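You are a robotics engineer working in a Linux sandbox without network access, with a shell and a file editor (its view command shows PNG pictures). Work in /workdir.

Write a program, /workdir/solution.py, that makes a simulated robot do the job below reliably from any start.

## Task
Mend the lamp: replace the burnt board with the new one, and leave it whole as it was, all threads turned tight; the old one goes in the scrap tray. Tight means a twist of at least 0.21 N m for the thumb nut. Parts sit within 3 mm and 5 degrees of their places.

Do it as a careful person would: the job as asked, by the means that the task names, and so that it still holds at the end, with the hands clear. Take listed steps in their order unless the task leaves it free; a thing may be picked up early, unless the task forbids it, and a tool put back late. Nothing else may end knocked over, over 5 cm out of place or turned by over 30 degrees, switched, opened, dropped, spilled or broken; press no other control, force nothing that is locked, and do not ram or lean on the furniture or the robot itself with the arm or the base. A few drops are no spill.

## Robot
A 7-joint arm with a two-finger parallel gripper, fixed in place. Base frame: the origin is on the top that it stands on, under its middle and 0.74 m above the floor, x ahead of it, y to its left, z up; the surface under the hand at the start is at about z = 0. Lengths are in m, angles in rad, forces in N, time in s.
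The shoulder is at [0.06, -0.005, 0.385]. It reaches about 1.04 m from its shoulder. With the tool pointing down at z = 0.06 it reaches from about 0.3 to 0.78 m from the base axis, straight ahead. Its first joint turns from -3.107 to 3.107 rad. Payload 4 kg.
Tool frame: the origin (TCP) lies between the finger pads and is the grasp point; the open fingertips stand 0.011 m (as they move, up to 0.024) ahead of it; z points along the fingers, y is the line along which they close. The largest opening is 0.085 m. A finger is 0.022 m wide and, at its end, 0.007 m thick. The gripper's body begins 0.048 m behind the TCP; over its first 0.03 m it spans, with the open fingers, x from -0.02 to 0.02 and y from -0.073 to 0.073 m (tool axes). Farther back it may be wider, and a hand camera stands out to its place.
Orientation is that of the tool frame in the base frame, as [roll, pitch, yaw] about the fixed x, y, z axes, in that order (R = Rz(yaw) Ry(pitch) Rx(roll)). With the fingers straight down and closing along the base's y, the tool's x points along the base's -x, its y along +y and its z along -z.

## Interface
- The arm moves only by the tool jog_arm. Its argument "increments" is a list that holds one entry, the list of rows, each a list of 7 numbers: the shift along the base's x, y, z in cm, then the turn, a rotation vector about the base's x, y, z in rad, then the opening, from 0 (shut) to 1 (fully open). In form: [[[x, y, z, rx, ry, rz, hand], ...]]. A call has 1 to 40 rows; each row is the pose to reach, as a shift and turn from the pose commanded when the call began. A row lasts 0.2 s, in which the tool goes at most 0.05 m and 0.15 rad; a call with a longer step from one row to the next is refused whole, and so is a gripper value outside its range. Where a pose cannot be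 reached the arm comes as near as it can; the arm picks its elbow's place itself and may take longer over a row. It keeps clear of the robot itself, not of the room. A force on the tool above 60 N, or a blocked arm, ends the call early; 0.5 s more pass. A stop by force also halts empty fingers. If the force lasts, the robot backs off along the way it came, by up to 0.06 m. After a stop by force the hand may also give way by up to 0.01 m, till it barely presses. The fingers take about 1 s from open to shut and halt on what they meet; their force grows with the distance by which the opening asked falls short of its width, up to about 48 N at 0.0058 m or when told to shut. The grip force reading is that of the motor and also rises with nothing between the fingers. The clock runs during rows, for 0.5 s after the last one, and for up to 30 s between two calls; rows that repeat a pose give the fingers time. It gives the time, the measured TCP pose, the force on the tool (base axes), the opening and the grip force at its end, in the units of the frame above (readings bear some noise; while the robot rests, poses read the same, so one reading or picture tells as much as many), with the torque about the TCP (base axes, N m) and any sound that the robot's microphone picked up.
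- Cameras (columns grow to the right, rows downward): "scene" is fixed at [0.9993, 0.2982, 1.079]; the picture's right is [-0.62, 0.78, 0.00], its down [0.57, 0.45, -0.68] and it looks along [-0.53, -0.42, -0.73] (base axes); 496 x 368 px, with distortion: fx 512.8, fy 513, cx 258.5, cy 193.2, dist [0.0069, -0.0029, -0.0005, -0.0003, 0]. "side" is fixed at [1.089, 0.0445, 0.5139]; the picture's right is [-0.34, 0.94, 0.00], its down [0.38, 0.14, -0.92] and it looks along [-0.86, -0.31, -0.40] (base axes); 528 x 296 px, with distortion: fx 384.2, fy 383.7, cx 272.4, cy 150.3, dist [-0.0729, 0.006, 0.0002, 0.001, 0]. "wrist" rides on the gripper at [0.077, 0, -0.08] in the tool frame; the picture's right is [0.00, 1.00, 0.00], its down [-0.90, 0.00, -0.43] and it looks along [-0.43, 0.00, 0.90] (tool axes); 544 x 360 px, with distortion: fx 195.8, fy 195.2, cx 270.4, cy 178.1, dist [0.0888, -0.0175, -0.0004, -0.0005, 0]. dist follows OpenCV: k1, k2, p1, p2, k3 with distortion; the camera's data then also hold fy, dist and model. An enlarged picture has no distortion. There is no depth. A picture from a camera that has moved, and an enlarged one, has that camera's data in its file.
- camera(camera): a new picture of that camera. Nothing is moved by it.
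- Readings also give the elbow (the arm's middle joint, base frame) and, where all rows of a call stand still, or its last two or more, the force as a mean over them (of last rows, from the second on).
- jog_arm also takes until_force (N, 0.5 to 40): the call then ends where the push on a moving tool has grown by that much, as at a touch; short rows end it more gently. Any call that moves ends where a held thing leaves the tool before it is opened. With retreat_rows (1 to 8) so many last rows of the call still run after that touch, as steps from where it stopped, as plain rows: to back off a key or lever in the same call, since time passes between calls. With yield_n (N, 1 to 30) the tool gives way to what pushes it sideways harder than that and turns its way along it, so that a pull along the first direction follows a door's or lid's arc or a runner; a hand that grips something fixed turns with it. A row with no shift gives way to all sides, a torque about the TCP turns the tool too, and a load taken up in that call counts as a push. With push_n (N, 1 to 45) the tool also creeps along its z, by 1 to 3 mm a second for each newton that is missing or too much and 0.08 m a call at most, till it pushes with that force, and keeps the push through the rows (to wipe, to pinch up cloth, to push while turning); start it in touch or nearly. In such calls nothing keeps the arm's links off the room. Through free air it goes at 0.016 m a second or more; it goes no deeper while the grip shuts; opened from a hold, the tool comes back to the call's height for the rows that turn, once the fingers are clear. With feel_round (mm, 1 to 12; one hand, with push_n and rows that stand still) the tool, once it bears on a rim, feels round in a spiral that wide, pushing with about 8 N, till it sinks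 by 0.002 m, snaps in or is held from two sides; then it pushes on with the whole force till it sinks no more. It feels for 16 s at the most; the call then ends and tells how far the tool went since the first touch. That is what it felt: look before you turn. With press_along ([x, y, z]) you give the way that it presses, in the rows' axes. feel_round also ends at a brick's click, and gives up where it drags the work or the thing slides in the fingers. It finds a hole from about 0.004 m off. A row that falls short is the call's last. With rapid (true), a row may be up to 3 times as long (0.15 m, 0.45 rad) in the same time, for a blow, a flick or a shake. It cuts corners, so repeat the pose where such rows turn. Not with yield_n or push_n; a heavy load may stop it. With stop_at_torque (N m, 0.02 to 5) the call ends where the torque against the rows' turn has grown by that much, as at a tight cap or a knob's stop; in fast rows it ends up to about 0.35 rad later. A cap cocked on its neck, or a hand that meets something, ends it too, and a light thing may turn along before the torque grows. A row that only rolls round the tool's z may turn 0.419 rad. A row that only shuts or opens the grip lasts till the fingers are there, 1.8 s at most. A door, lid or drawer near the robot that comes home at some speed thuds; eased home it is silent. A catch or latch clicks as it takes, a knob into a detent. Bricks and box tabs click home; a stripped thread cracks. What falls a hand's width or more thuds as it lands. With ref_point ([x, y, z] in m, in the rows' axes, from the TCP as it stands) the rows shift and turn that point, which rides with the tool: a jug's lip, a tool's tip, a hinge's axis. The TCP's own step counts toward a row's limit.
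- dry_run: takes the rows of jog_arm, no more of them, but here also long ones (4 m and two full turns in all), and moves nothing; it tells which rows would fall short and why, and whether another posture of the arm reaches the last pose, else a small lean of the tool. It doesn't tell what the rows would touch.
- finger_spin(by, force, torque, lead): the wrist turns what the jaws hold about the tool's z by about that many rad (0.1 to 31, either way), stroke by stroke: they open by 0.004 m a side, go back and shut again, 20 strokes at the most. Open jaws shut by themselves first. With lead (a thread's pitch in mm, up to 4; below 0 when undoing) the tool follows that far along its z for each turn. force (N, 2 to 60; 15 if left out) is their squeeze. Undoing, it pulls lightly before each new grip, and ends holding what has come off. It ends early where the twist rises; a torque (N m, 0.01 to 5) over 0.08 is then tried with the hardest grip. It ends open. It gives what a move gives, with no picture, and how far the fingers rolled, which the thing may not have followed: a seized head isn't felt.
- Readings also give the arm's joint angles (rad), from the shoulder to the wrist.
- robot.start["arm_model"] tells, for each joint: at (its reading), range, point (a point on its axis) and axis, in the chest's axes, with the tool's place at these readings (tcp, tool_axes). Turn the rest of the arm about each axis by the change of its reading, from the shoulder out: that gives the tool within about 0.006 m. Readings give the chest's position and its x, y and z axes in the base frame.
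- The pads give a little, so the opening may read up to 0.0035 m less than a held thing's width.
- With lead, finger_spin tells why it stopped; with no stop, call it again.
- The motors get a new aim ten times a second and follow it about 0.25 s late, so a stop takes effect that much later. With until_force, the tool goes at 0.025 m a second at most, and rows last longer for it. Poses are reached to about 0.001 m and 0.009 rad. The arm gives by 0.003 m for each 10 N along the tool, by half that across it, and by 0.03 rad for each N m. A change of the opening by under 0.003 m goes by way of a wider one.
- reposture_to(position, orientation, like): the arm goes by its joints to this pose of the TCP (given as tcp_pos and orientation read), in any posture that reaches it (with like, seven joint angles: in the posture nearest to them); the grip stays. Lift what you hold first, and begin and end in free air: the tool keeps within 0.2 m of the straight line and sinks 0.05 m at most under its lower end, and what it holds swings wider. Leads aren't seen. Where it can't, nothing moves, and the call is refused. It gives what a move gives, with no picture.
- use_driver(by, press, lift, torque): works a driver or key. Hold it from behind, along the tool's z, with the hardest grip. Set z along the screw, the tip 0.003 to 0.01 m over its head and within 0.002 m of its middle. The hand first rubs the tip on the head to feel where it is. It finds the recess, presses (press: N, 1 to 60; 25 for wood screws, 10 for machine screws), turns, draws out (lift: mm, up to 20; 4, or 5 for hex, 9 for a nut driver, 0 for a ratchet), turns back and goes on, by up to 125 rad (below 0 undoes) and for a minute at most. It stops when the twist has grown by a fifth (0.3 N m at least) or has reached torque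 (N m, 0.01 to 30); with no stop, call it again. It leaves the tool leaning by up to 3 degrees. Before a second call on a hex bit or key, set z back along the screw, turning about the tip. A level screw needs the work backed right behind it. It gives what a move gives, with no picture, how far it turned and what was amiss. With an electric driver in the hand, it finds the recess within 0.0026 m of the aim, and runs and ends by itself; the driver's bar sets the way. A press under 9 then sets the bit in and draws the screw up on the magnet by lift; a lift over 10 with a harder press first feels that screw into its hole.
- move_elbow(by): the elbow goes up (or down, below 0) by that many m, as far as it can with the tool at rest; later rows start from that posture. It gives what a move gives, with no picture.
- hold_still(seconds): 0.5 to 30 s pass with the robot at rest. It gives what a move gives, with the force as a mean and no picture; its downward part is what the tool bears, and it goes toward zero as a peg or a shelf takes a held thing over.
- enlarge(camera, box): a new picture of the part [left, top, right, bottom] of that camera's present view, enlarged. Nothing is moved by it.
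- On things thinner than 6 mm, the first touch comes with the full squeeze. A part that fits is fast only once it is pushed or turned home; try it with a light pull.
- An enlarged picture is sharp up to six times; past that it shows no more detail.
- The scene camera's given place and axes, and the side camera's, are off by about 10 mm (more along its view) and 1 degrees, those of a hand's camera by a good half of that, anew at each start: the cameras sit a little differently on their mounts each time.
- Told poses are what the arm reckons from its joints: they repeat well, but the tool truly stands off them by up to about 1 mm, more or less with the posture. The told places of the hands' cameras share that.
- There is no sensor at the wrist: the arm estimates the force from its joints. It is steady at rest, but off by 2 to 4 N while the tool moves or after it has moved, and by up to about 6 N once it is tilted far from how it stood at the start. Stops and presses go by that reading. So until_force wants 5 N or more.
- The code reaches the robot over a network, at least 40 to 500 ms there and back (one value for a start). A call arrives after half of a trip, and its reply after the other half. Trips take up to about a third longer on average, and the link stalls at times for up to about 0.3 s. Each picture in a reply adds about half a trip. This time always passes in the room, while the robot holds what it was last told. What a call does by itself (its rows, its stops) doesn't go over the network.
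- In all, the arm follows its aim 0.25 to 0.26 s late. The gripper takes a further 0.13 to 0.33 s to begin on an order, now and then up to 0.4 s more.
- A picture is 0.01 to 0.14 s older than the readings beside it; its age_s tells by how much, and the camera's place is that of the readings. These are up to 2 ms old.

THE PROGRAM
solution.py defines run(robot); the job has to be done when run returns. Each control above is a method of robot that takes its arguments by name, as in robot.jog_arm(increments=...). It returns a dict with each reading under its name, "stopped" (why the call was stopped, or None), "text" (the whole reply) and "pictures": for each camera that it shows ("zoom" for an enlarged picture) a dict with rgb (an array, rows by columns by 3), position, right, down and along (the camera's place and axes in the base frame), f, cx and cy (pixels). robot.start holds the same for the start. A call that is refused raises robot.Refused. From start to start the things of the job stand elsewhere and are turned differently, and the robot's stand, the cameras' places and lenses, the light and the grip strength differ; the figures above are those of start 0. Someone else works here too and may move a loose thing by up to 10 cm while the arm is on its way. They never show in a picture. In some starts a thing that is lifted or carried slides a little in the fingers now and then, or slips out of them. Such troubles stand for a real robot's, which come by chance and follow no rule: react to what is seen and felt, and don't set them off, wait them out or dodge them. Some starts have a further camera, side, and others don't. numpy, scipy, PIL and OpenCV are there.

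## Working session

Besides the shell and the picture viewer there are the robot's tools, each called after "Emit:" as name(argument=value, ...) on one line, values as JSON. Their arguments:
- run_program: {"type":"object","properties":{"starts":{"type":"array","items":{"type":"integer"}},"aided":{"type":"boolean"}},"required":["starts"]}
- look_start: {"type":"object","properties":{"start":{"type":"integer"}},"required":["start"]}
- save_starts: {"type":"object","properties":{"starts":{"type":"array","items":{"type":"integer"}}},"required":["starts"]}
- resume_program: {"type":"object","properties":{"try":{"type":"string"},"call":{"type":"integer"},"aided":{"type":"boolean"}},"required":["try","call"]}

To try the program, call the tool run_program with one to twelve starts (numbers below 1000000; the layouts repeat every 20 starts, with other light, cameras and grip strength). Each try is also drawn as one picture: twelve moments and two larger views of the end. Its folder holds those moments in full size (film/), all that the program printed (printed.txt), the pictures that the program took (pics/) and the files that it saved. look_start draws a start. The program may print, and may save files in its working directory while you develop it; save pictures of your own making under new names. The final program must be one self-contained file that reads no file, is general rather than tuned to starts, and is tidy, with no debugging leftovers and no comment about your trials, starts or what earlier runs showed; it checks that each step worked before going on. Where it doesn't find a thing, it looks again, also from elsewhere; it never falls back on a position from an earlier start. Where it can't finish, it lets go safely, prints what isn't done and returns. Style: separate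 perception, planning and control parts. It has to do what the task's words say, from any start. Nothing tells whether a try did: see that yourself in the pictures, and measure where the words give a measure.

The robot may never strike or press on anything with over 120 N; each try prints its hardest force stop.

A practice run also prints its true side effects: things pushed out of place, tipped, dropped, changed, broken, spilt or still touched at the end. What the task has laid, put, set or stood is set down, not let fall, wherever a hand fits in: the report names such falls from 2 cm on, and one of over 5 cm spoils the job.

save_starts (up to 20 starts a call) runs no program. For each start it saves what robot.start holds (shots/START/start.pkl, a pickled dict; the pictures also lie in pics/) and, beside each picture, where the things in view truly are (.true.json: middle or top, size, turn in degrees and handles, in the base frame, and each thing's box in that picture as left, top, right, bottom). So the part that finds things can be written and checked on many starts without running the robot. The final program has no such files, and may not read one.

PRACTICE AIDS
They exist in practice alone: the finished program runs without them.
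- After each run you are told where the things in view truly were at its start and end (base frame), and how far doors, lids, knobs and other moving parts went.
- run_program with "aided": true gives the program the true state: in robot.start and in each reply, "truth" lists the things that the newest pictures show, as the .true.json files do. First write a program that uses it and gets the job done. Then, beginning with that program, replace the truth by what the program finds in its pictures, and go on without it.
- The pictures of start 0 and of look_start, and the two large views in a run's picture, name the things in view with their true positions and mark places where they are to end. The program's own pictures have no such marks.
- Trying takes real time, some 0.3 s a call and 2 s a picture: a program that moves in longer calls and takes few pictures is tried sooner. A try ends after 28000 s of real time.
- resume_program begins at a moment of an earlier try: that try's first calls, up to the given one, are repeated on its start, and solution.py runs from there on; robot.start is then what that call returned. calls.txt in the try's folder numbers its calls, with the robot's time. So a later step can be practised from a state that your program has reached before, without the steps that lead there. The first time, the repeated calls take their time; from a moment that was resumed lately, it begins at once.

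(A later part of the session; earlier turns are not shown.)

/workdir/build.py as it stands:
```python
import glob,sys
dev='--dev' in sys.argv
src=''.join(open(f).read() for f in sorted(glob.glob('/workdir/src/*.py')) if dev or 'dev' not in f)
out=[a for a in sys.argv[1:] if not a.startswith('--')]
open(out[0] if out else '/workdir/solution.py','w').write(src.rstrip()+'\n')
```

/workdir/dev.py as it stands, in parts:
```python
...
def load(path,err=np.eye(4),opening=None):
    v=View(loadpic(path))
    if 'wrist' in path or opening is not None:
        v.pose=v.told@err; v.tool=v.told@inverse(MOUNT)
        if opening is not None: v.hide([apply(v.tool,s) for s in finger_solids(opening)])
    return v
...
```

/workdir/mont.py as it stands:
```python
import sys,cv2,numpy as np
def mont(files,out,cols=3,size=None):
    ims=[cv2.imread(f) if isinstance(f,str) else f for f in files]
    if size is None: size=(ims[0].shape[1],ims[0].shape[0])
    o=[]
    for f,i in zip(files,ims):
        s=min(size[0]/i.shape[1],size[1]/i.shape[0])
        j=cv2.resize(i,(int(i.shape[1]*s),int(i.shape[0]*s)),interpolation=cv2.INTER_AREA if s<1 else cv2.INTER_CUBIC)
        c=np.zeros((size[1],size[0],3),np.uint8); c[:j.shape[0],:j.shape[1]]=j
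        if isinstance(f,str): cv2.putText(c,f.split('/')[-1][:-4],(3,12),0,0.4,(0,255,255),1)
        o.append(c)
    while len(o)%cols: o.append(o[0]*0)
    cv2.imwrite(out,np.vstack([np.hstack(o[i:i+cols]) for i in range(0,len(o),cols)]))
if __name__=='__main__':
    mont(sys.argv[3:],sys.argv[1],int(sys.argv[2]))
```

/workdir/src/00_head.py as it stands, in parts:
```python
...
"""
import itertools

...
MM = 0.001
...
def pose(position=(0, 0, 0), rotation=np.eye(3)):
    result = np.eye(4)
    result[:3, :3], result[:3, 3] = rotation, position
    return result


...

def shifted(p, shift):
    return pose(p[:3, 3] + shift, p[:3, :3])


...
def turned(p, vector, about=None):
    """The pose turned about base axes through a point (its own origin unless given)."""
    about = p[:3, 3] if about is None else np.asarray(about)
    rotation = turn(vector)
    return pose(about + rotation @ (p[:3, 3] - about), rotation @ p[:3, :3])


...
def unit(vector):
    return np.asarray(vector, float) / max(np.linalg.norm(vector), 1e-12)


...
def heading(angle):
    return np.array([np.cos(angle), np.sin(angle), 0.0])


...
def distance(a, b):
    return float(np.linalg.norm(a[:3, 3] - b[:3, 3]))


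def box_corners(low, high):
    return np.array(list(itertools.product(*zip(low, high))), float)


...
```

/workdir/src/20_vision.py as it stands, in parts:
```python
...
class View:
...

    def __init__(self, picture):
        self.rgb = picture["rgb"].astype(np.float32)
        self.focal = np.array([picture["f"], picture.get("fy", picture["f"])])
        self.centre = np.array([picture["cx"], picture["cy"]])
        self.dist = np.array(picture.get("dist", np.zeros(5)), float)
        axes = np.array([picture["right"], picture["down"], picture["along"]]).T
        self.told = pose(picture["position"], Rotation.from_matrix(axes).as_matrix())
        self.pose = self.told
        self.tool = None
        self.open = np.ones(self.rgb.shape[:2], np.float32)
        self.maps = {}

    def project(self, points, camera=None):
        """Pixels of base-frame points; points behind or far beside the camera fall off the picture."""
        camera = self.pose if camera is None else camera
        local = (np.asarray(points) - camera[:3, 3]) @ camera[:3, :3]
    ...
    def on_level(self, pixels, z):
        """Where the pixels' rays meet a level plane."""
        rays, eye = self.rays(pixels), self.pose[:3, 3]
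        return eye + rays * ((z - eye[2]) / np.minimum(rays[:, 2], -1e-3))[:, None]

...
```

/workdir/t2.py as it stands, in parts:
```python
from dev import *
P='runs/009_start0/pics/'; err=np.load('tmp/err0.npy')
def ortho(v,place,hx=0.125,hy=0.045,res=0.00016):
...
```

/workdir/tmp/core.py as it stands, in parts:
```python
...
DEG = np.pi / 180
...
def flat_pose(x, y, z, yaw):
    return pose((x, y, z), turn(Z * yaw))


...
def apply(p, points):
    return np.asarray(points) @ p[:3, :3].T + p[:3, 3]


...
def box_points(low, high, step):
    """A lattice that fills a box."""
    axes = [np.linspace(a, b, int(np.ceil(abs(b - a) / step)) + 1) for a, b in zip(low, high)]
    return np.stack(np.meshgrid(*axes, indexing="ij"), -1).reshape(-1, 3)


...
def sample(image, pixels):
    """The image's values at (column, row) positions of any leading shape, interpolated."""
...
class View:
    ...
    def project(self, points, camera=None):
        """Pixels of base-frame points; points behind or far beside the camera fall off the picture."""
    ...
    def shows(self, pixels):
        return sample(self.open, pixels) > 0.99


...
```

View /workdir/tmp/m.png

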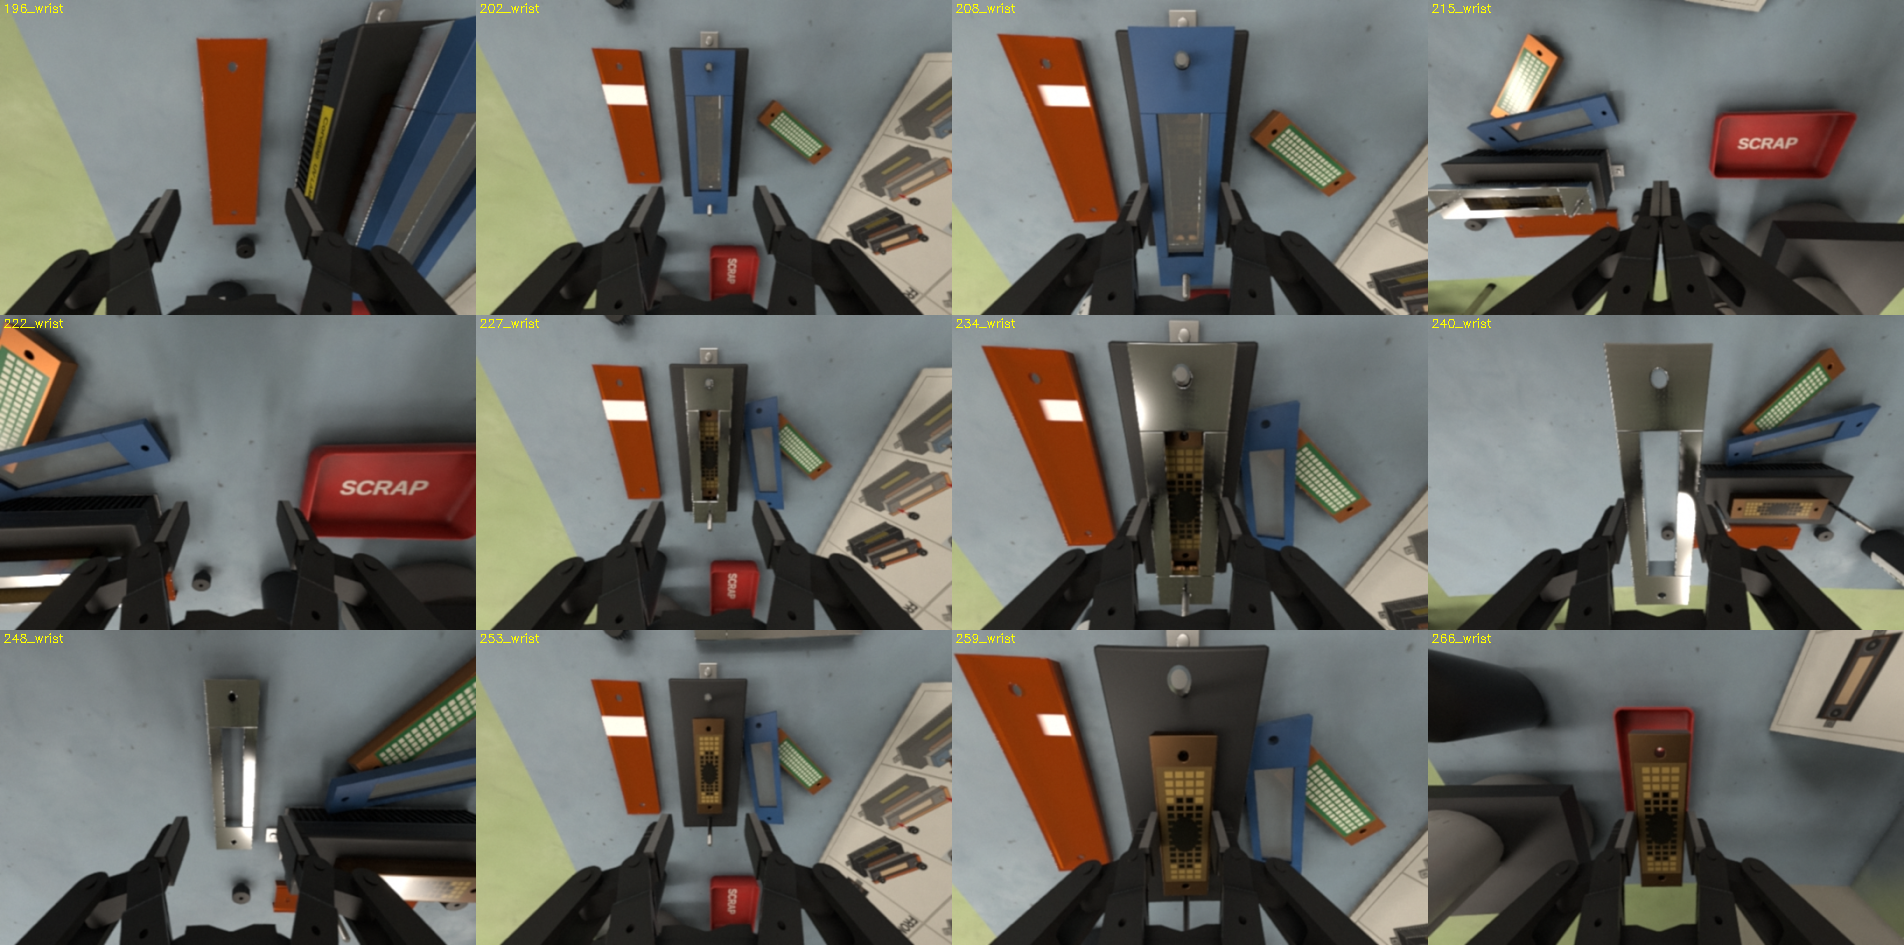

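```bash
cd /workdir; cat > t3.py <<'E'
from dev import *
def truth(s):
    T={}
    for f in glob.glob(f'/workdir/shots/{s}/pics/*.true.json'):
        d=json.load(open(f)); d=d if isinstance(d,list) else d.get('things',d)
        for t in d: T.setdefault(t['name'],t)
    return T
def chroma(v):
    im=cv2.GaussianBlur(v.rgb,(0,0),0.8)+4
    a=np.log(im[...,0]/im[...,1]); b=np.log(im[...,2]/im[...,1]); l=np.log(im.mean(2))
    ok=im[...,1]>45
    H=np.histogram2d(a[ok],b[ok],bins=(50,45),range=[[-.35,.15],[-.15,.3]])[0]; H=ndimage.gaussian_filter(H,1.5)
    pk=np.argwhere((H==ndimage.maximum_filter(H,5))&(H>H.max()*0.15)); p=max(pk,key=lambda p:p[1]-p[0])
    a0,b0=p[0]/100-.345,p[1]/100-.145
    m=ok&(abs(a-a0)<.03)&(abs(b-b0)<.03)
    return np.stack([a-a0,b-b0,l-np.median(l[m])],-1),(a0,b0,np.exp(np.median(l[m])))
if __name__=='__main__':
  for s in range(0,20,2):
    T=truth(s); L=T['amber shield']; lamp=flat_pose(*L['centre'][:2],0,L['yaw']*DEG); B=T['board']; bp=flat_pose(*B['centre'],B['yaw']*DEG)
    for c in ('wrist','scene'):
        v=load(f'shots/{s}/pics/000_{c}.png',opening=0.085 if c=='wrist' else None); C,t=chroma(v)
        def at(P):
            px=v.project(P); ok=v.shows(px)
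            return np.median(sample(C,px)[ok],0).round(2) if ok.sum()>3 else None
        print(s,c[0],np.round(t,2),'amber',at(apply(lamp,box_points((-.05,-.01,.103),(.05,.01,.103),.005))),'tray',at(apply(lamp,box_points((.32,.03,.004),(.44,.08,.004),.01))),'pcb',at(apply(bp,box_points((-.03,-.008,.009),(.03,.008,.009),.004))))
  P='runs/009_start0/pics/'
  for n,pts in ((202,dict(win=(268,100),pane=(266,170),cop=(335,122),cop2=(392,180),base=(230,150),amber=(165,140),shadow=(270,30),leaf=(500,130))),(248,dict(refl=(250,80),refl2=(252,150),refl3=(265,240),nut=(275,300),win=(440,170),shade=(330,140))),(253,dict(burnt=(266,108),burnt2=(266,160),burnt3=(262,125),base=(266,80))),(266,dict(bottle=(70,80),stand=(120,210),tray=(275,100),shade=(200,120)))):
    v=load(P+f'{n}_wrist.png'); C,t=chroma(v); print(n,np.round(t,2),{k:C[p[1],p[0]].round(2).tolist() for k,p in pts.items()}.__repr__().replace('000000','')[:0],' '.join('%s(%.2f %.2f %.2f)'%(k,*C[p[1],p[0]]) for k,p in pts.items()))
E
python3 t3.py
```

```text
0 w [ -0.06   0.02 136.49] amber [ 1.01 -1.68 -0.73] tray None pcb [-0.02 -0.26 -0.02]
0 s [ -0.02  -0.   118.93] amber [ 0.9  -1.46 -0.68] tray [ 1.29 -0.16 -0.64] pcb [-0.06 -0.29 -0.02]
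2 w [ -0.12   0.06 147.02] amber [ 0.92 -1.2  -0.67] tray [ 1.1  -0.13 -0.4 ] pcb [ 0.12 -0.06  0.56]
2 s [ -0.09   0.05 137.  ] amber [ 1.   -1.46 -0.66] tray [ 1.23 -0.15 -0.41] pcb [ 0.24 -0.52 -0.7 ]
4 w [ -0.09   0.06 138.97] amber [ 1.02 -1.52 -0.72] tray None pcb [-0.07 -0.28  0.15]
4 s [ -0.09   0.04 133.96] amber [ 0.93 -1.28 -0.75] tray [ 1.29 -0.16 -0.62] pcb [-0.07 -0.28 -0.07]
6 w [ -0.1    0.06 128.25] amber [ 1.02 -1.64 -0.66] tray [ 1.23 -0.15 -0.51] pcb [-0.06 -0.28  0.07]
6 s [ -0.08   0.04 117.78] amber [ 0.94 -1.35 -0.67] tray [ 1.26 -0.15 -0.47] pcb [-0.07 -0.26  0.05]
8 w [ -0.17   0.11 128.52] amber [ 1.01 -1.56 -0.78] tray [ 1.27 -0.14 -0.57] pcb [-0.06 -0.27  0.1 ]
8 s [ -0.14   0.08 116.21] amber [ 0.93 -1.5  -0.8 ] tray [ 1.25 -0.14 -0.47] pcb [ 0.01 -0.05  0.08]
10 w [-0.08  0.01 97.87] amber [ 1.04 -1.59 -0.67] tray None pcb None
10 s [ -0.14   0.06 130.03] amber [ 0.79 -0.78 -0.75] tray [ 1.32 -0.15 -0.55] pcb [ 0.01 -0.01 -0.49]
12 w [ -0.09   0.04 128.56] amber [ 0.89 -1.35 -0.83] tray [ 0.1  -0.14 -1.35] pcb [-0.06 -0.27  0.1 ]
12 s [ -0.13   0.05 123.62] amber [ 0.94 -1.56 -0.79] tray [ 1.25 -0.16 -0.71] pcb [-0.04 -0.27 -0.2 ]
14 w [ -0.13   0.08 127.41] amber [ 1.02 -1.71 -0.73] tray [ 1.24 -0.14 -0.53] pcb None
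14 s [ -0.12   0.05 122.02] amber [ 0.93 -1.64 -0.7 ] tray [ 1.21 -0.16 -0.61] pcb [-0.02 -0.26  0.16]
16 w [ -0.08   0.05 133.58] amber [ 0.84 -1.04 -0.63] tray [ 0.1  -0.11 -1.6 ] pcb [ 0.07 -0.08  0.56]
16 s [ -0.15   0.09 112.45] amber [ 0.59 -0.3  -0.09] tray [ 1.09 -0.12 -0.43] pcb [ 0.02 -0.22 -0.04]
18 w [ -0.06   0.02 138.29] amber [ 1.   -1.51 -0.79] tray None pcb None
18 s [ -0.07   0.04 136.36] amber [ 0.96 -1.65 -0.77] tray [ 1.26 -0.17 -0.79] pcb [-0.05 -0.37 -0.21]
202 [ -0.06   0.02 133.31]  win(-0.23 0.28 -0.38) pane(0.09 -0.08 -0.50) cop(0.51 -0.44 -0.86) cop2(0.58 -0.56 -0.58) base(0.04 -0.03 -0.39) amber(1.00 -1.61 -0.70) shadow(0.01 -0.00 -0.02) leaf(0.11 -0.11 -0.56)
248 [ -0.05   0.02 135.95]  refl(0.08 -0.19 -0.66) refl2(0.09 -0.09 -0.42) refl3(0.09 -0.11 -0.25) nut(0.09 -0.09 -0.66) win(-0.14 0.21 -0.45) shade(-0.00 -0.00 -0.11)
253 [ -0.06   0.02 132.78]  burnt(0.40 -0.48 -0.77) burnt2(0.14 -0.28 -1.56) burnt3(0.30 -0.59 -0.20) base(0.09 -0.06 -0.63)
266 [ -0.06   0.02 104.44]  bottle(0.07 -0.01 -1.59) stand(0.10 -0.09 -1.18) tray(0.91 -0.12 -0.50) shade(0.02 -0.00 0.07)
```

```bash
cd /workdir
python3 - <<'E'
import pickle,numpy as np
np.set_printoptions(precision=4,suppress=True,linewidth=180)
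for s in (0,3,10,19):
    d=pickle.load(open(f'/workdir/shots/{s}/start.pkl','rb')); m=d['arm_model']
    if s==0:
        print([k for k in d]); 
        for k in m: print(k, np.array(m[k]) if k!='note' else m[k])
        print(d['text'][:1500])
    print(s,d['tcp_pos'],d['orientation'],d['joint angles'],d['chest position'],d['chest axes'])
E
grep -h "" runs/009_start0/printed.txt | grep " q " | sed 's/F \[.*q /q /' | cut -c1-170 | sed -n '1,200p' | awk 'NR%9==0' | head -14
```

```text
['stopped', 'text', 't', 'tcp_pos', 'orientation', 'force', 'moment', 'gripper_width', 'grip_force', 'joint angles', 'elbow', 'chest position', 'chest axes', 'pictures', 'arm_model']
at [ 0.0525  0.2669  0.6325  1.6191 -0.1625  1.3083 -2.5358]
range [[-3.0543  3.0543]
 [-2.1991  2.1991]
 [-3.0543  3.0543]
 [ 0.0349  2.5307]
 [-3.0543  3.0543]
 [-2.042   2.042 ]
 [-3.0543  3.0543]]
point [[ 0.06    0.     -0.1283]
 [ 0.0603 -0.0054  0.    ]
 [ 0.116  -0.0088  0.203 ]
 [ 0.1748 -0.0006  0.4049]
 [ 0.3437 -0.1098  0.3499]
 [ 0.4279 -0.1679  0.3225]
 [ 0.4281 -0.1677  0.155 ]]
axis [[ 0.      0.      1.    ]
 [-0.0525  0.9986  0.    ]
 [-0.2634 -0.0138 -0.9646]
 [ 0.5272  0.8353 -0.1559]
 [-0.7942  0.5496  0.2591]
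 [ 0.5691  0.8223  0.0003]
 [-0.0004  0.      1.    ]]
slides [False False False False False False False]
tcp [ 0.4281 -0.1677  0.013 ]
tool_axes [[-1.     -0.0005 -0.0004]
 [-0.0005  1.      0.    ]
 [ 0.0004  0.     -1.    ]]
t: 0.0
tcp_pos: [0.4282, -0.1676, 0.3978]
orientation: [-3.142, 0.0, -3.142]
force: [0.0, 0.0, 0.0]
moment: [0.0, 0.0, 0.0]
gripper_width: 0.0852
grip_force: 0.1
joint angles: [0.052, 0.267, 0.632, 1.62, -0.162, 1.309, -2.536]
elbow: [0.1751, -0.0011, 0.7899]
chest position: [0.0002, -0.0001, 0.3849]
chest axes: [[1.0, 0.0004, 0.0], [-0.0004, 1.0, 0.0], [0.0, 0.0, 1.0]]
0 [0.4282, -0.1676, 0.3978] [-3.142, 0.0, -3.142] [0.052, 0.267, 0.632, 1.62, -0.162, 1.309, -2.536] [0.0002, -0.0001, 0.3849] [[1.0, 0.0004, 0.0], [-0.0004, 1.0, 0.0], [0.0, 0.0, 1.0]]
3 [0.4938, -0.0028, 0.3362] [3.14, 0.0, -3.141] [-0.646, 0.548, -0.991, 1.623, 0.478, 1.234, 2.7] [-0.0001, 0.0001, 0.3848] [[1.0, 0.0, 0.0], [0.0, 1.0, 0.0], [0.0, 0.0, 1.0]]
10 [0.511, 0.1856, 0.3365] [3.141, 0.0, 3.142] [-0.035, 0.581, -0.71, 1.44, 0.386, 1.264, 2.431] [-0.0001, -0.0001, 0.3847] [[1.0, -0.0002, 0.0], [0.0002, 1.0, 0.0], [0.0, 0.0, 1.0]]
19 [0.475, -0.0073, 0.4012] [-3.14, 0.004, -3.138] [2.229, -0.777, 1.473, 1.592, 0.777, 1.623, 2.403] [-0.0001, 0.0002, 0.3849] [[1.0, 0.0002, 0.0], [-0.0002, 1.0, 0.0], [0.0, 0.0, 1.0]]
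back t 82.3 p [0.5861, -0.1869, 0.1324] o [-3.133, -0.002, -1.909] q [0.117, 1.03, 0.885, 1.456, -0.862, 1.063, -0.956] stop None []
turned 8 t 128.2 p [0.5854, -0.1871, 0.1358] o [-3.136, 0.005, 1.897] q [-0.752, 1.051, -0.822, 1.401, 0.829, 1.052, 1.662] stop None []
turned 1 t 180.8 p [0.4148, -0.1863, 0.1312] o [-3.14, 0.003, 1.904] q [-1.131, 0.967, -1.038, 1.984, 1.114, 0.915, 1.379] stop None []
back t 227.0 p [0.4154, -0.1877, 0.1334] o [3.141, 0.003, -1.906] q [-0.264, 0.661, 0.325, 2.012, -0.405, 0.531, -1.03] stop None []
 pull t 265.4 p [0.415, -0.1882, 0.1446] o [3.141, 0.002, 1.897] q [-1.14, 0.932, -1.042, 1.974, 1.059, 0.92, 1.417] stop None []
touch t 326.5 p [0.2999, -0.2702, 0.024] o [3.142, 0.0, -1.569] q [-0.88, 0.902, -0.042, 2.138, 0.314, 0.106, -1.028] stop stopped in row 4: the force on the tool changed
```

```bash
cd /workdir; cat > src/10_models.py <<'E'
# ======================================================================================
# The things: the lamp's parts, the tray and the hand
# ======================================================================================

BASE_HALF, TAB_HALF = np.array([0.105, 0.045, 0.055]), np.array([0.132, 0.014, 0.008])
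STUD_X, STUD_TOP = 0.085, 0.115
PIN_X, PIN_TOP = 0.054, 0.063
TRAY_FLOOR, TRAY_WALL = 0.004, 0.010
THREAD_PITCH, THREAD_TURNS = 1 * MM, 6
TIGHT_TORQUE = 0.21
FULL_OPENING = 0.085


class Wires:
    """Points along a thing's edges, each with its tangent and the normals of its two faces."""

    def __init__(self):
        self.rows = np.zeros((0, 4, 3))

    def line(self, start, end, face, other_face):
        start, end = np.asarray(start, float), np.asarray(end, float)
        length = np.linalg.norm(end - start)
        count = max(2, int(length / (6 * MM if length > 0.06 else 2.5 * MM)))
        shares = (np.arange(count) + 1) / (count + 1)
        rows = [(start + s * (end - start), unit(end - start), face, other_face) for s in shares]
        self.rows = np.concatenate([self.rows, rows])
        return self

    def box(self, half):
        for along, a, b in ((X, Y, Z), (Y, Z, X), (Z, X, Y)):
            for i, j in itertools.product((-1, 1), repeat=2):
                self.line((i * a + j * b - along) * half, (i * a + j * b + along) * half, i * a, j * b)
        return self

    def ring(self, centre, radius, face, count, rim=False):
        """A circle round z: the rim of a cylinder, or else the mouth of a hole."""
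        spokes = [heading(a) for a in np.arange(count) * 2 * np.pi / count]
        rows = [(np.add(centre, radius * s), np.cross(Z, s), face, s if rim else face) for s in spokes]
        self.rows = np.concatenate([self.rows, rows])
        return self

    def frame(self, half, face, rim=False):
        """A level rectangle with a corner at half: the rim of a block, or else a line on a face."""
        for out, along in ((X, Y), (-X, Y), (Y, X), (-Y, X)):
            self.line((out - along + Z) * half, (out + along + Z) * half, face, out if rim else face)
        return self


class Shape:
    """A kind of thing, about the middle of its box: x along its length, z up.

    tint is its colour class, found at the points tinted; face is the class of the middle of its top.
    """

    def __init__(self, size, tint, wires, tinted, solids=None, face=None):
        self.size, self.tint, self.wires, self.tinted, self.face = np.array(size), tint, wires.rows, tinted, face
        self.half = self.size / 2
        self.round = size[0] == size[1]
        self.solids = solids or [box_corners(-self.half, self.half)]
        self.corners = np.concatenate(self.solids)
        self.body = box_points(-self.half, self.half, 0.015)
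        self.middle = box_points(self.half * (-0.6, -0.5, 1), self.half * (0.6, 0.5, 1), 0.012)
        fringe = self.half + 0.012
        self.fringe = np.array([fringe[0] * heading(a) for a in np.arange(12) * np.pi / 6]) if self.round else \
            border_points(fringe[0], fringe[1], 0.02)


def border_points(half_x, half_y, step):
    points = box_points((-half_x, -half_y, 0), (half_x, half_y, 0), step)
    return points[np.isclose(np.abs(points[:, :2]), (half_x, half_y)).any(1)]


def end_points(start, end, half_y):
    points = box_points((start, -half_y, 0), (end, half_y, 0), 0.012)
    return np.concatenate([points, -points])


def bar_wires(half, hole_x, hole_radius):
    wires = Wires().box(half)
    for end, face in itertools.product((-1, 1), repeat=2):
        wires.ring((end * hole_x, 0, face * half[2]), hole_radius, face * Z, 10)
    return wires


def frame_shape(thickness, tint, opening_y):
    """A bar with an oblong opening and a hole for each stud."""
    half = np.array([0.098, 0.024, thickness / 2])
    wires = bar_wires(half, STUD_X, 4 * MM)
    for face in (-1, 1):
        wires.frame((0.06, opening_y, face * half[2]), face * Z)
    return Shape(2 * half, tint, wires, np.concatenate([border_points(0.093, 0.0195, 0.02), end_points(0.07, 0.07, 0.008)]))


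def board_shape(face):
    """A copper block with a hole for each pin and the circuit on its top."""
    half = np.array([0.065, 0.018, 0.009])
    wires = bar_wires(half, PIN_X, 3.2 * MM).frame((0.049, 0.016, half[2]), Z)
    return Shape(2 * half, "copper", wires, end_points(0.055, 0.061, 0.012) + 4 * MM * Z, face=face)


def shield_shape():
    """A plate with a skirt down each long side."""
    half, wall = np.array([0.105, 0.029, 0.007]), 4 * MM
    under, inner = half[2] - wall, half[1] - wall
    wires = Wires()
    for s in (-1, 1):
        for z, face in ((half[2], Z), (-half[2], -Z)):
            wires.line((-half[0], s * half[1], z), (half[0], s * half[1], z), face, s * Y)
        for z, face in ((half[2], Z), (under, -Z)):
            wires.line((s * half[0], -inner, z), (s * half[0], inner, z), face, s * X)
            wires.ring((s * STUD_X, 0, z), 4 * MM, face, 10)
    solids = [box_corners((-half[0], -half[1], under), half)]
    solids += [box_corners((-half[0], s * inner, -half[2]), (half[0], s * half[1], under)) for s in (-1, 1)]
    return Shape(2 * half, "amber", wires, border_points(0.099, 0.022, 0.022) + under * Z, solids)


def nut_shape():
    """A knurled head on a short collar."""
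    head, collar, top, neck = 13.7 * MM, 7 * MM, 10 * MM, -3 * MM
    wires = Wires().ring(top * Z, head, Z, 28, rim=True).ring(neck * Z, head, -Z, 28, rim=True)
    wires.ring(top * Z, 3 * MM, Z, 12).ring(-top * Z, collar, -Z, 16, rim=True)
    spokes = np.array([heading(a) for a in np.arange(8) * np.pi / 4])
    solids = [np.concatenate([spokes * r + Z * z for z in span]) for r, span in ((head, (neck, top)), (collar, (-top, neck)))]
    return Shape((0.028, 0.028, 0.02), "black", wires, solids[0] * (0.75, 0.75, 0.8), solids)


def tray_shape():
    half = np.array([0.095, 0.055, 0.015])
    solids = [box_corners(-half, (half[0], half[1], TRAY_FLOOR - half[2]))]
    for out, along in ((X, Y), (-X, Y), (Y, X), (-Y, X)):
        solids.append(box_corners((out - along - Z) * half - TRAY_WALL * out, (out + along + Z) * half))
    wires = Wires().frame(half, Z, rim=True)
    return Shape(2 * half, "red", wires, border_points(0.083, 0.043, 0.02) + 8 * MM * Z, solids)


NEW_BOARD, BURNT_BOARD = board_shape("circuit"), board_shape("scorched")
REFLECTOR, WINDOW = frame_shape(0.014, "metal", 0.0115), frame_shape(0.012, "blue", 0.015)
SHIELD, NUT, TRAY = shield_shape(), nut_shape(), tray_shape()

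# Height of each part's middle in the lamp as built.
SEAT_HEIGHT = {NEW_BOARD: 0.064, BURNT_BOARD: 0.064, REFLECTOR: 0.080, WINDOW: 0.093, SHIELD: 0.096, NUT: 0.113}

# What stays on the bench when the lamp is apart: base, tabs and studs.
BASE_SOLIDS = [box_corners(half * (-1, -1, 0), half) for half in (BASE_HALF, TAB_HALF)]
BASE_SOLIDS += [box_corners((x - 4 * MM, -4 * MM, 0), (x + 4 * MM, 4 * MM, STUD_TOP)) for x in (-STUD_X, STUD_X)]


class Thing:
    """A loose thing: where it was last seen, its seat in the lamp and its parking spot."""

    def __init__(self, name, shape, place=None, seat=None):
        self.name, self.shape, self.pose, self.seat = name, shape, place, seat
        self.spot = None

    def solids(self, place=None):
        return [apply(self.pose if place is None else place, solid) for solid in self.shape.solids]


def fingertip_reach(opening):
    """How far the fingertips stand ahead of the TCP; they swing forward as the fingers close."""
    swing = opening / 0.1143 - 0.094
    return 0.011 + 0.055 * (np.sqrt(1 - swing ** 2) - 0.76)


def finger_solids(opening):
    """Convex pieces, in the tool frame, that cover the fingers and the palm."""
    gap, tip = opening / 2, fingertip_reach(opening)
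    solids = [box_corners((-0.02, -0.035, -0.1), (0.02, 0.035, -0.056))]
    for side in (np.array([1, 1, 1]), np.array([1, -1, 1])):
        pad = box_corners((-0.011, gap, tip - 0.04), (0.011, gap + 0.007, tip))
        backing = box_corners((-0.011, gap + 0.004, tip - 0.04), (0.011, gap + 0.014, tip - 0.012))
        joint = box_corners((-0.016, gap + 0.001, tip - 0.055), (0.016, gap + 0.022, tip - 0.043))
        knuckle = box_corners((-0.02, 0.01, -0.1), (0.02, 0.06, -0.075))
        solids += [np.concatenate([pad, backing]) * side, np.concatenate([joint, knuckle]) * side]
    return solids


@functools.lru_cache(None)
def hand_points(opening):
    """Points, in the tool frame, on the parts of the hand that could meet something."""
    gap, tip = opening / 2, fingertip_reach(opening)
    finger = np.concatenate([box_points((-0.011, gap, tip), (0.011, gap + 0.008, tip), 0.011),
                             box_points((-0.011, gap, tip - 0.026), (0.011, gap + 0.015, tip - 0.013), 0.015),
                             box_points((-0.017, gap, tip - 0.043), (0.017, gap + 0.026, tip - 0.043), 0.017)])
    palm = box_points((-0.02, -0.073, -0.048), (0.02, 0.073, -0.048), 0.02)
    body = [0.046 * heading(a) - depth * Z for a in np.arange(12) * np.pi / 6 for depth in (0.08, 0.11, 0.15, 0.2, 0.3)]
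    camera = box_points((0.06, -0.03, -0.14), (0.105, 0.03, -0.06), 0.03)
    plug = box_points((-0.065, -0.025, -0.15), (-0.065, 0.025, -0.105), 0.025)
    return np.concatenate([finger, finger * (1, -1, 1), palm, body, camera, plug])


E
sed -i 's/^import itertools/import functools\nimport itertools/' src/00_head.py
cat > src/25_colour.py <<'E'
# ======================================================================================
# Perception: colours, searching and the lie of the bench
# ======================================================================================

def ramp(value, zero, one):
    return np.clip((value - zero) / (one - zero), 0, 1)


def log_colours(rgb):
    """Redness and blueness against green, and lightness, all as logarithms."""
    smooth = cv2.GaussianBlur(rgb, (0, 0), 0.8) + 4
    return np.log(smooth[..., 0] / smooth[..., 1]), np.log(smooth[..., 2] / smooth[..., 1]), np.log(smooth.mean(2))


def bench_tone(rgb):
    """The bench's log colour: the bluest of the common greys in a wide picture."""
    red, blue, light = log_colours(rgb)
    lit = light > np.log(45)
    counts, reds, blues = np.histogram2d(red[lit], blue[lit], bins=40, range=[[-0.28, 0.12], [-0.18, 0.22]])
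    counts = ndimage.gaussian_filter(counts, 1.5, mode="constant")
    peaks = np.argwhere((counts == ndimage.maximum_filter(counts, 5)) & (counts >= 0.15 * counts.max()))
    i, j = max(peaks, key=lambda peak: peak[1] - peak[0])
    near = lit & (np.hypot(red - reds[i] - 0.005, blue - blues[j] - 0.005) < 0.04)
    return np.array([np.median(c[near]) for c in (red, blue, light)]) if near.any() else np.array([0, 0, np.log(128)])


def colour_classes(rgb, tone):
    """How much each pixel belongs to each class of colour, judged against the bench's tone."""
    red, blue, light = (channel - float(level) for channel, level in zip(log_colours(rgb), tone))
    glare = ramp(light, 0.3, 0.45) * ramp(red - blue, 0.06, 0.12)
    grey = ramp(red - blue, 0.07, 0.13) * ramp(red, 0.32, 0.22) * ramp(blue, -0.45, -0.33)
    green = ramp(red, 0.09, 0.03) * ramp(blue, -0.11, -0.19)
    return {
        "bench": ramp(np.abs(red - blue), 0.115, 0.075) * ramp(np.abs(red + blue), 0.13, 0.08) * ramp(light, -1.1, -0.8),
        "floor": ramp(red, 0.13, 0.08) * ramp(blue, -0.2, -0.26) * ramp(light, -1.1, -0.8),
        "amber": np.maximum(ramp(red, 0.45, 0.7) * ramp(blue, -0.45, -0.75), 0.3 * glare),
        "copper": ramp(red, 0.17, 0.3) * ramp(blue, -0.16, -0.3) * ramp(blue, -1.4, -1.0) * ramp(red + blue, 0.75, 0.5),
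        "red": ramp(red, 0.45, 0.7) * ramp(blue, -0.5, -0.3),
        "blue": ramp(blue - red, 0.15, 0.3),
        "metal": np.maximum(grey * ramp(light, -1.6, -1.2), glare),
        "black": np.maximum(grey * ramp(light, -0.2, -0.45), ramp(light, -0.8, -1.1) * ramp(np.abs(red), 0.45, 0.3)),
        "circuit": np.maximum(green, 0.8 * glare),
        "scorched": np.maximum(ramp(red - blue, 0.2, 0.35) * (1 - green), np.maximum(ramp(light, -0.8, -1.1), 0.6 * glare)),
    }


def likeness(shape, places, views):
    """How well each of these poses (n x 4 x 4) of a shape explains the views' colours, up to 1."""
    def mean(view, name, points):
        pixels = view.project(apply_all(places, points))
        seen = sample(view.open, pixels)
        return (sample(view.classes[name], pixels) * seen).sum(1) / (seen.sum(1) + 1e-6), seen.mean(1)

    total, weight = 0.0, 0.0
    for view in views:
        inside, seen = mean(view, shape.tint, shape.tinted)
        if shape.face:
            shows_face = ((view.pose[:3, 3] - places[:, :3, 3]) * places[:, :3, 2]).sum(1) > 0.03
            middle = np.where(shows_face, mean(view, shape.face, shape.middle)[0], mean(view, shape.tint, shape.middle)[0])
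            inside = np.sqrt(inside * middle)
        spilled, on_bench = mean(view, shape.tint, shape.fringe)[0], mean(view, "bench", shape.fringe)[0]
        total = total + seen ** 2 * inside * (1 - spilled) * (0.8 + 0.2 * on_bench)
        weight = weight + seen ** 2
    return total / np.maximum(weight, 0.7)


def resting_height(shape, attitude):
    return -(shape.corners @ attitude[2]).min()


def hunches(shape, views, attitude, level, count=6000):
    """Poses at a given attitude and height that each lay one tinted point on a pixel of that tint."""
    random, found = np.random.default_rng(1), []
    for view in views:
        pixels = np.argwhere(view.classes[shape.tint] * view.open > 0.6)[:, ::-1]
        if len(pixels):
            places = np.tile(np.eye(4), (count, 1, 1))
            places[:, :3, :3] = Rotation.from_rotvec(np.outer(random.uniform(-np.pi, np.pi, count), Z)).as_matrix() @ attitude
            anchors = np.einsum("nij,nj->ni", places[:, :3, :3], random.choice(shape.tinted, count))
            places[:, :3, 3] = view.on_level(random.choice(pixels, count), level + anchors[:, 2]) - anchors
            places[:, 2, 3] = level
            found.append(places)
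    return np.concatenate(found) if found else np.zeros((0, 4, 4))


def polish(shape, place, views, spread, rounds=7):
    """Climbs to the likeliest pose nearby; spread is per shift along and turn about the base's axes."""
    random, centre, spread = np.random.default_rng(2), np.zeros(6), np.asarray(spread, float)
    for _ in range(rounds):
        twists = centre + random.normal(size=(200, 6)) * spread
        places = np.tile(place, (len(twists), 1, 1))
        places[:, :3, :3] = Rotation.from_rotvec(twists[:, 3:]).as_matrix() @ place[:3, :3]
        places[:, :3, 3] += twists[:, :3]
        elite = twists[np.argsort(-likeness(shape, places, views))[:20]]
        centre, spread = elite.mean(0), 0.8 * elite.std(0) + 0.2 * spread
    place = shifted(turned(place, centre[3:]), centre[:3])
    return place, float(likeness(shape, place[None], views)[0])


def search(shape, views, level=None, attitude=np.eye(3), allowed=None, count=3):
    """The likeliest few places of a shape that lies level, as (pose, likeness), the best first."""
    level = resting_height(shape, attitude) if level is None else level
    places = hunches(shape, views, attitude, level)
    places = places[np.linalg.norm(places[:, :2, 3], axis=1) < 1.2]
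    places = places[allowed(places[:, :3, 3])] if allowed else places
    scores = likeness(shape, places, views) if len(places) else np.zeros(0)
    found = []
    while len(found) < count and len(scores) and scores.max() > 0.1:
        best = places[scores.argmax()]
        found.append(polish(shape, best, views, [6 * MM, 6 * MM, 0, 0, 0, 6 * DEG]))
        scores[np.linalg.norm(places[:, :3, 3] - best[:3, 3], axis=1) < 0.6 * shape.size[0] + 0.01] = 0
    return sorted(found, key=lambda item: -item[1])


class Terrain:
    """Heights over the bench. Whatever a ray crosses on its way to the bench or the floor is free."""

    CELL, CORNER, CELLS, TALL = 5 * MM, np.array([-0.5, -1.0]), 400, 0.29

    def __init__(self):
        steps = np.arange(self.CELLS) * self.CELL
        self.points = np.stack(np.meshgrid(steps + self.CORNER[0], steps + self.CORNER[1], [0.0], indexing="ij"), -1)[:, :, 0]
        self.height = np.full((self.CELLS,) * 2, self.TALL, np.float32)
        self.bench = np.zeros(self.height.shape, bool)

    def at(self, grid, points):
        cells = np.clip(np.rint((points[..., :2] - self.CORNER) / self.CELL).astype(int), 0, self.CELLS - 1)
        return grid[cells[..., 0], cells[..., 1]]

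    def footprint(self, corners, margin=0.0):
        mask = np.zeros(self.height.shape, np.uint8)
        outline = cv2.convexHull(np.rint((corners[:, 1::-1] - self.CORNER[::-1]) / self.CELL * 8).astype(np.int32))
        cv2.fillConvexPoly(mask, outline, 1, shift=3)
        if margin:
            cv2.polylines(mask, [outline], True, 1, int(round(2 * margin / self.CELL)), shift=3)
        return mask > 0

    def carve(self, view):
        def solid_area(name):
            mask = (cv2.GaussianBlur(view.classes[name], (0, 0), 1.5) > 0.5).astype(np.uint8)
            mask = cv2.morphologyEx(mask, cv2.MORPH_CLOSE, np.ones((5, 5), np.uint8))
            return cv2.morphologyEx(mask, cv2.MORPH_OPEN, np.ones((7, 7), np.uint8))

        bench, floor = solid_area("bench"), solid_area("floor")
        ground = cv2.morphologyEx(bench | floor, cv2.MORPH_CLOSE, np.ones((5, 5), np.uint8))
        ground, bench = (cv2.erode(mask * view.open, np.ones((3, 3), np.uint8)) for mask in (ground, bench))
        eye = view.pose[:3, 3]
        sideways = np.linalg.norm(self.points[..., :2] - eye[:2], axis=2)
        for level in np.arange(0, min(self.TALL, eye[2] - 0.05), 0.01):
            cells = np.nonzero((self.height > level) & (sideways < 1.3 * (eye[2] - level)))
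            free = sample(ground, view.project(self.points[cells] + level * Z)) > 0.99
            self.height[cells[0][free], cells[1][free]] = level
        cells = np.nonzero(sideways < 1.3 * eye[2])
        self.bench[cells] |= sample(bench, view.project(self.points[cells])) > 0.99

    def explain(self, corners):
        """Takes a known thing out of the heights: its model stands in for it."""
        under = self.footprint(corners)
        beside = self.footprint(corners, 0.02) & (self.height < corners[:, 2].max() + 0.03)
        self.height[under | beside] = 0
        self.bench |= under | beside

    def surface(self, solids):
        """The heights with these known solids on them, widened by a cell."""
        grid = self.height.copy()
        for corners in solids:
            grid = np.where(self.footprint(corners), np.maximum(grid, corners[:, 2].max()), grid)
        return ndimage.maximum_filter(grid, 3)


E
python3 - <<'E'
import re
p='/workdir/src/00_head.py'; s=open(p).read()
s=s.replace('''def shifted(p, shift):''','''def apply_all(poses, points):
    """The points as each of many poses carries them: poses x points x 3."""
    return np.asarray(points) @ poses[:, :3, :3].transpose(0, 2, 1) + poses[:, None, :3, 3]


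def shifted(p, shift):''')
open(p,'w').write(s)
p='/workdir/src/20_vision.py'; s=open(p).read()
s=s.replace('''    def __init__(self, picture):
        self.rgb = picture["rgb"].astype(np.float32)
''','''    def __init__(self, picture, tone=None):
        self.rgb = picture["rgb"].astype(np.float32)
        self.tone = bench_tone(self.rgb) if tone is None else tone
''')
s=s.replace('''        self.tool = None
        self.open = np.ones(self.rgb.shape[:2], np.float32)
        self.maps = {}
''','''        self.open = np.ones(self.rgb.shape[:2], np.float32)

    @functools.cached_property
    def classes(self):
        return {name: image.astype(np.float32) for name, image in colour_classes(self.rgb, self.tone).items()}
''')
s=s.replace('''"""Where the pixels' rays meet a level plane."""''','''"""Where the pixels' rays reach a height."""''')
open(p,'w').write(s)
E
cat > t4.py <<'E'
from dev import *
from t3 import truth
for s in range(20):
    T=truth(s); L=T['amber shield']; lamp=flat_pose(*L['centre'][:2],0,L['yaw']*DEG); B=T['board']; bp=flat_pose(*B['centre'],B['yaw']*DEG)
    out=[]
    t=time.time()
    for sh,lev,tp in ((SHIELD,0.096,lamp@pose(Z*.096)),(NEW_BOARD,None,bp),(TRAY,None,lamp@pose((.38,.053,.015)))):
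        o=[]
        for c in ('wrist','scene','side'):
            v=load(f'shots/{s}/pics/000_{c}.png',opening=0.085 if c=='wrist' else None)
            r=search(sh,[v],lev)
            good=[x for x in r if distance(x[0],tp)<0.06]; bad=[x for x in r if distance(x[0],tp)>=0.06]
            o.append('%s/%s'%('%2d(%2d)'%(good[0][1]*100,distance(good[0][0],tp)*1000) if good else '  --  ','%2d'%(bad[0][1]*100) if bad else '--'))
        out.append(' '.join(o))
    print('%2d'%s,' | '.join(out),'%.1f'%(time.time()-t))
E
python3 t4.py
```

```text
 0 83(18)/40 78(31)/34 80(16)/34 | 99( 8)/-- 90(39)/32 85(14)/31 |   --  /-- 74(31)/39 72( 6)/44 2.1
 1 81( 2)/28 76(13)/34 40( 5)/18 | 99( 4)/29 42(16)/26 75( 5)/12 | 71(25)/34 94(12)/35 53(48)/34 2.1
 2   --  /55 79(16)/33 34(38)/19 | 87( 4)/27 87(19)/30   --  /24 | 74(29)/43 93(10)/30 55(12)/35 2.2
 3   --  /55 84( 9)/37 59(10)/29 |   --  /22 78(13)/19 44(13)/22 | 48(55)/28 99( 5)/34 75(14)/32 2.1
 4 84( 2)/34 81(18)/33 31(22)/15 | 84( 5)/34 99(17)/27 69(13)/-- |   --  /25 75(39)/36 35(46)/54 2.0
 5 80( 4)/32 80( 7)/34 45(37)/29 | 80( 6)/37 99(13)/27 66(17)/17 | 90(14)/29 74(18)/39 31(34)/23 2.1
 6 85( 4)/31 79(15)/35 15(38)/11 | 42(16)/24 86(14)/22 33(19)/12 | 80(11)/40 92(12)/34 56(53)/30 1.7
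 7   --  /13 85(12)/38 53(22)/28 | 71(16)/22 99(11)/28 96( 3)/26 | 97( 6)/27 77( 6)/39 62(15)/41 1.7
 8 91( 4)/38 77(17)/31 50(16)/25 | 99( 6)/32 97(25)/18 66( 6)/17 | 80( 7)/41 92(12)/31 65(25)/32 1.8
 9 87(15)/41 78(37)/39 32(22)/18 | 82( 5)/43 99(24)/22 65(16)/13 |   --  /-- 55(31)/39 53(27)/35 1.6
10 93( 2)/33 87(23)/37 37(38)/19 |   --  /25 99(26)/15 37(38)/31 | 12(38)/18 80(27)/44 63(27)/32 1.6
11 44(18)/31 82(16)/36 35( 9)/18 | 35( 5)/28 89(21)/28 37( 6)/36 | 90(30)/40 95(18)/37 56(24)/33 1.5
12   --  /30 87(20)/37 46(21)/22 | 99( 8)/13 99(15)/18 64(12)/24 |   --  /-- 78(24)/40 66(30)/32 1.4
13   --  /16 73( 7)/34 47(20)/31 | 71( 8)/28 99( 9)/13 79(16)/-- | 99( 5)/37 73(19)/39 51(26)/36 1.4
14 89( 3)/32 85(19)/33 39(33)/19 |   --  /22 99(15)/18 62(20)/16 | 93( 1)/41 68(26)/38 56(10)/37 1.4
15 70( 4)/35 80(15)/33 44( 0)/20 | 85(12)/21 92(20)/19 54( 8)/32 | 78(13)/35 93(10)/39 66(22)/28 1.5
16 67( 6)/22 82(16)/34   --  /-- | 86( 4)/26 89(15)/29 27(19)/12 | 39(57)/24 99(13)/32 77(31)/44 1.3
17 65(16)/41 87( 4)/38 49(33)/22 | 99( 1)/29 99( 7)/20 76(25)/29 |   --  /14 87( 3)/40 42(45)/61 1.6
18 59(37)/27 80(15)/33 49(25)/25 |   --  /10 99(14)/15 94( 1)/21 |   --  /12 80(26)/44 57(57)/27 1.8
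19 86( 3)/31 80(13)/30 53(29)/21 |   --  /27 91(23)/29 61(47)/29 | 84(10)/38 94( 6)/37 66(10)/34 1.9
```

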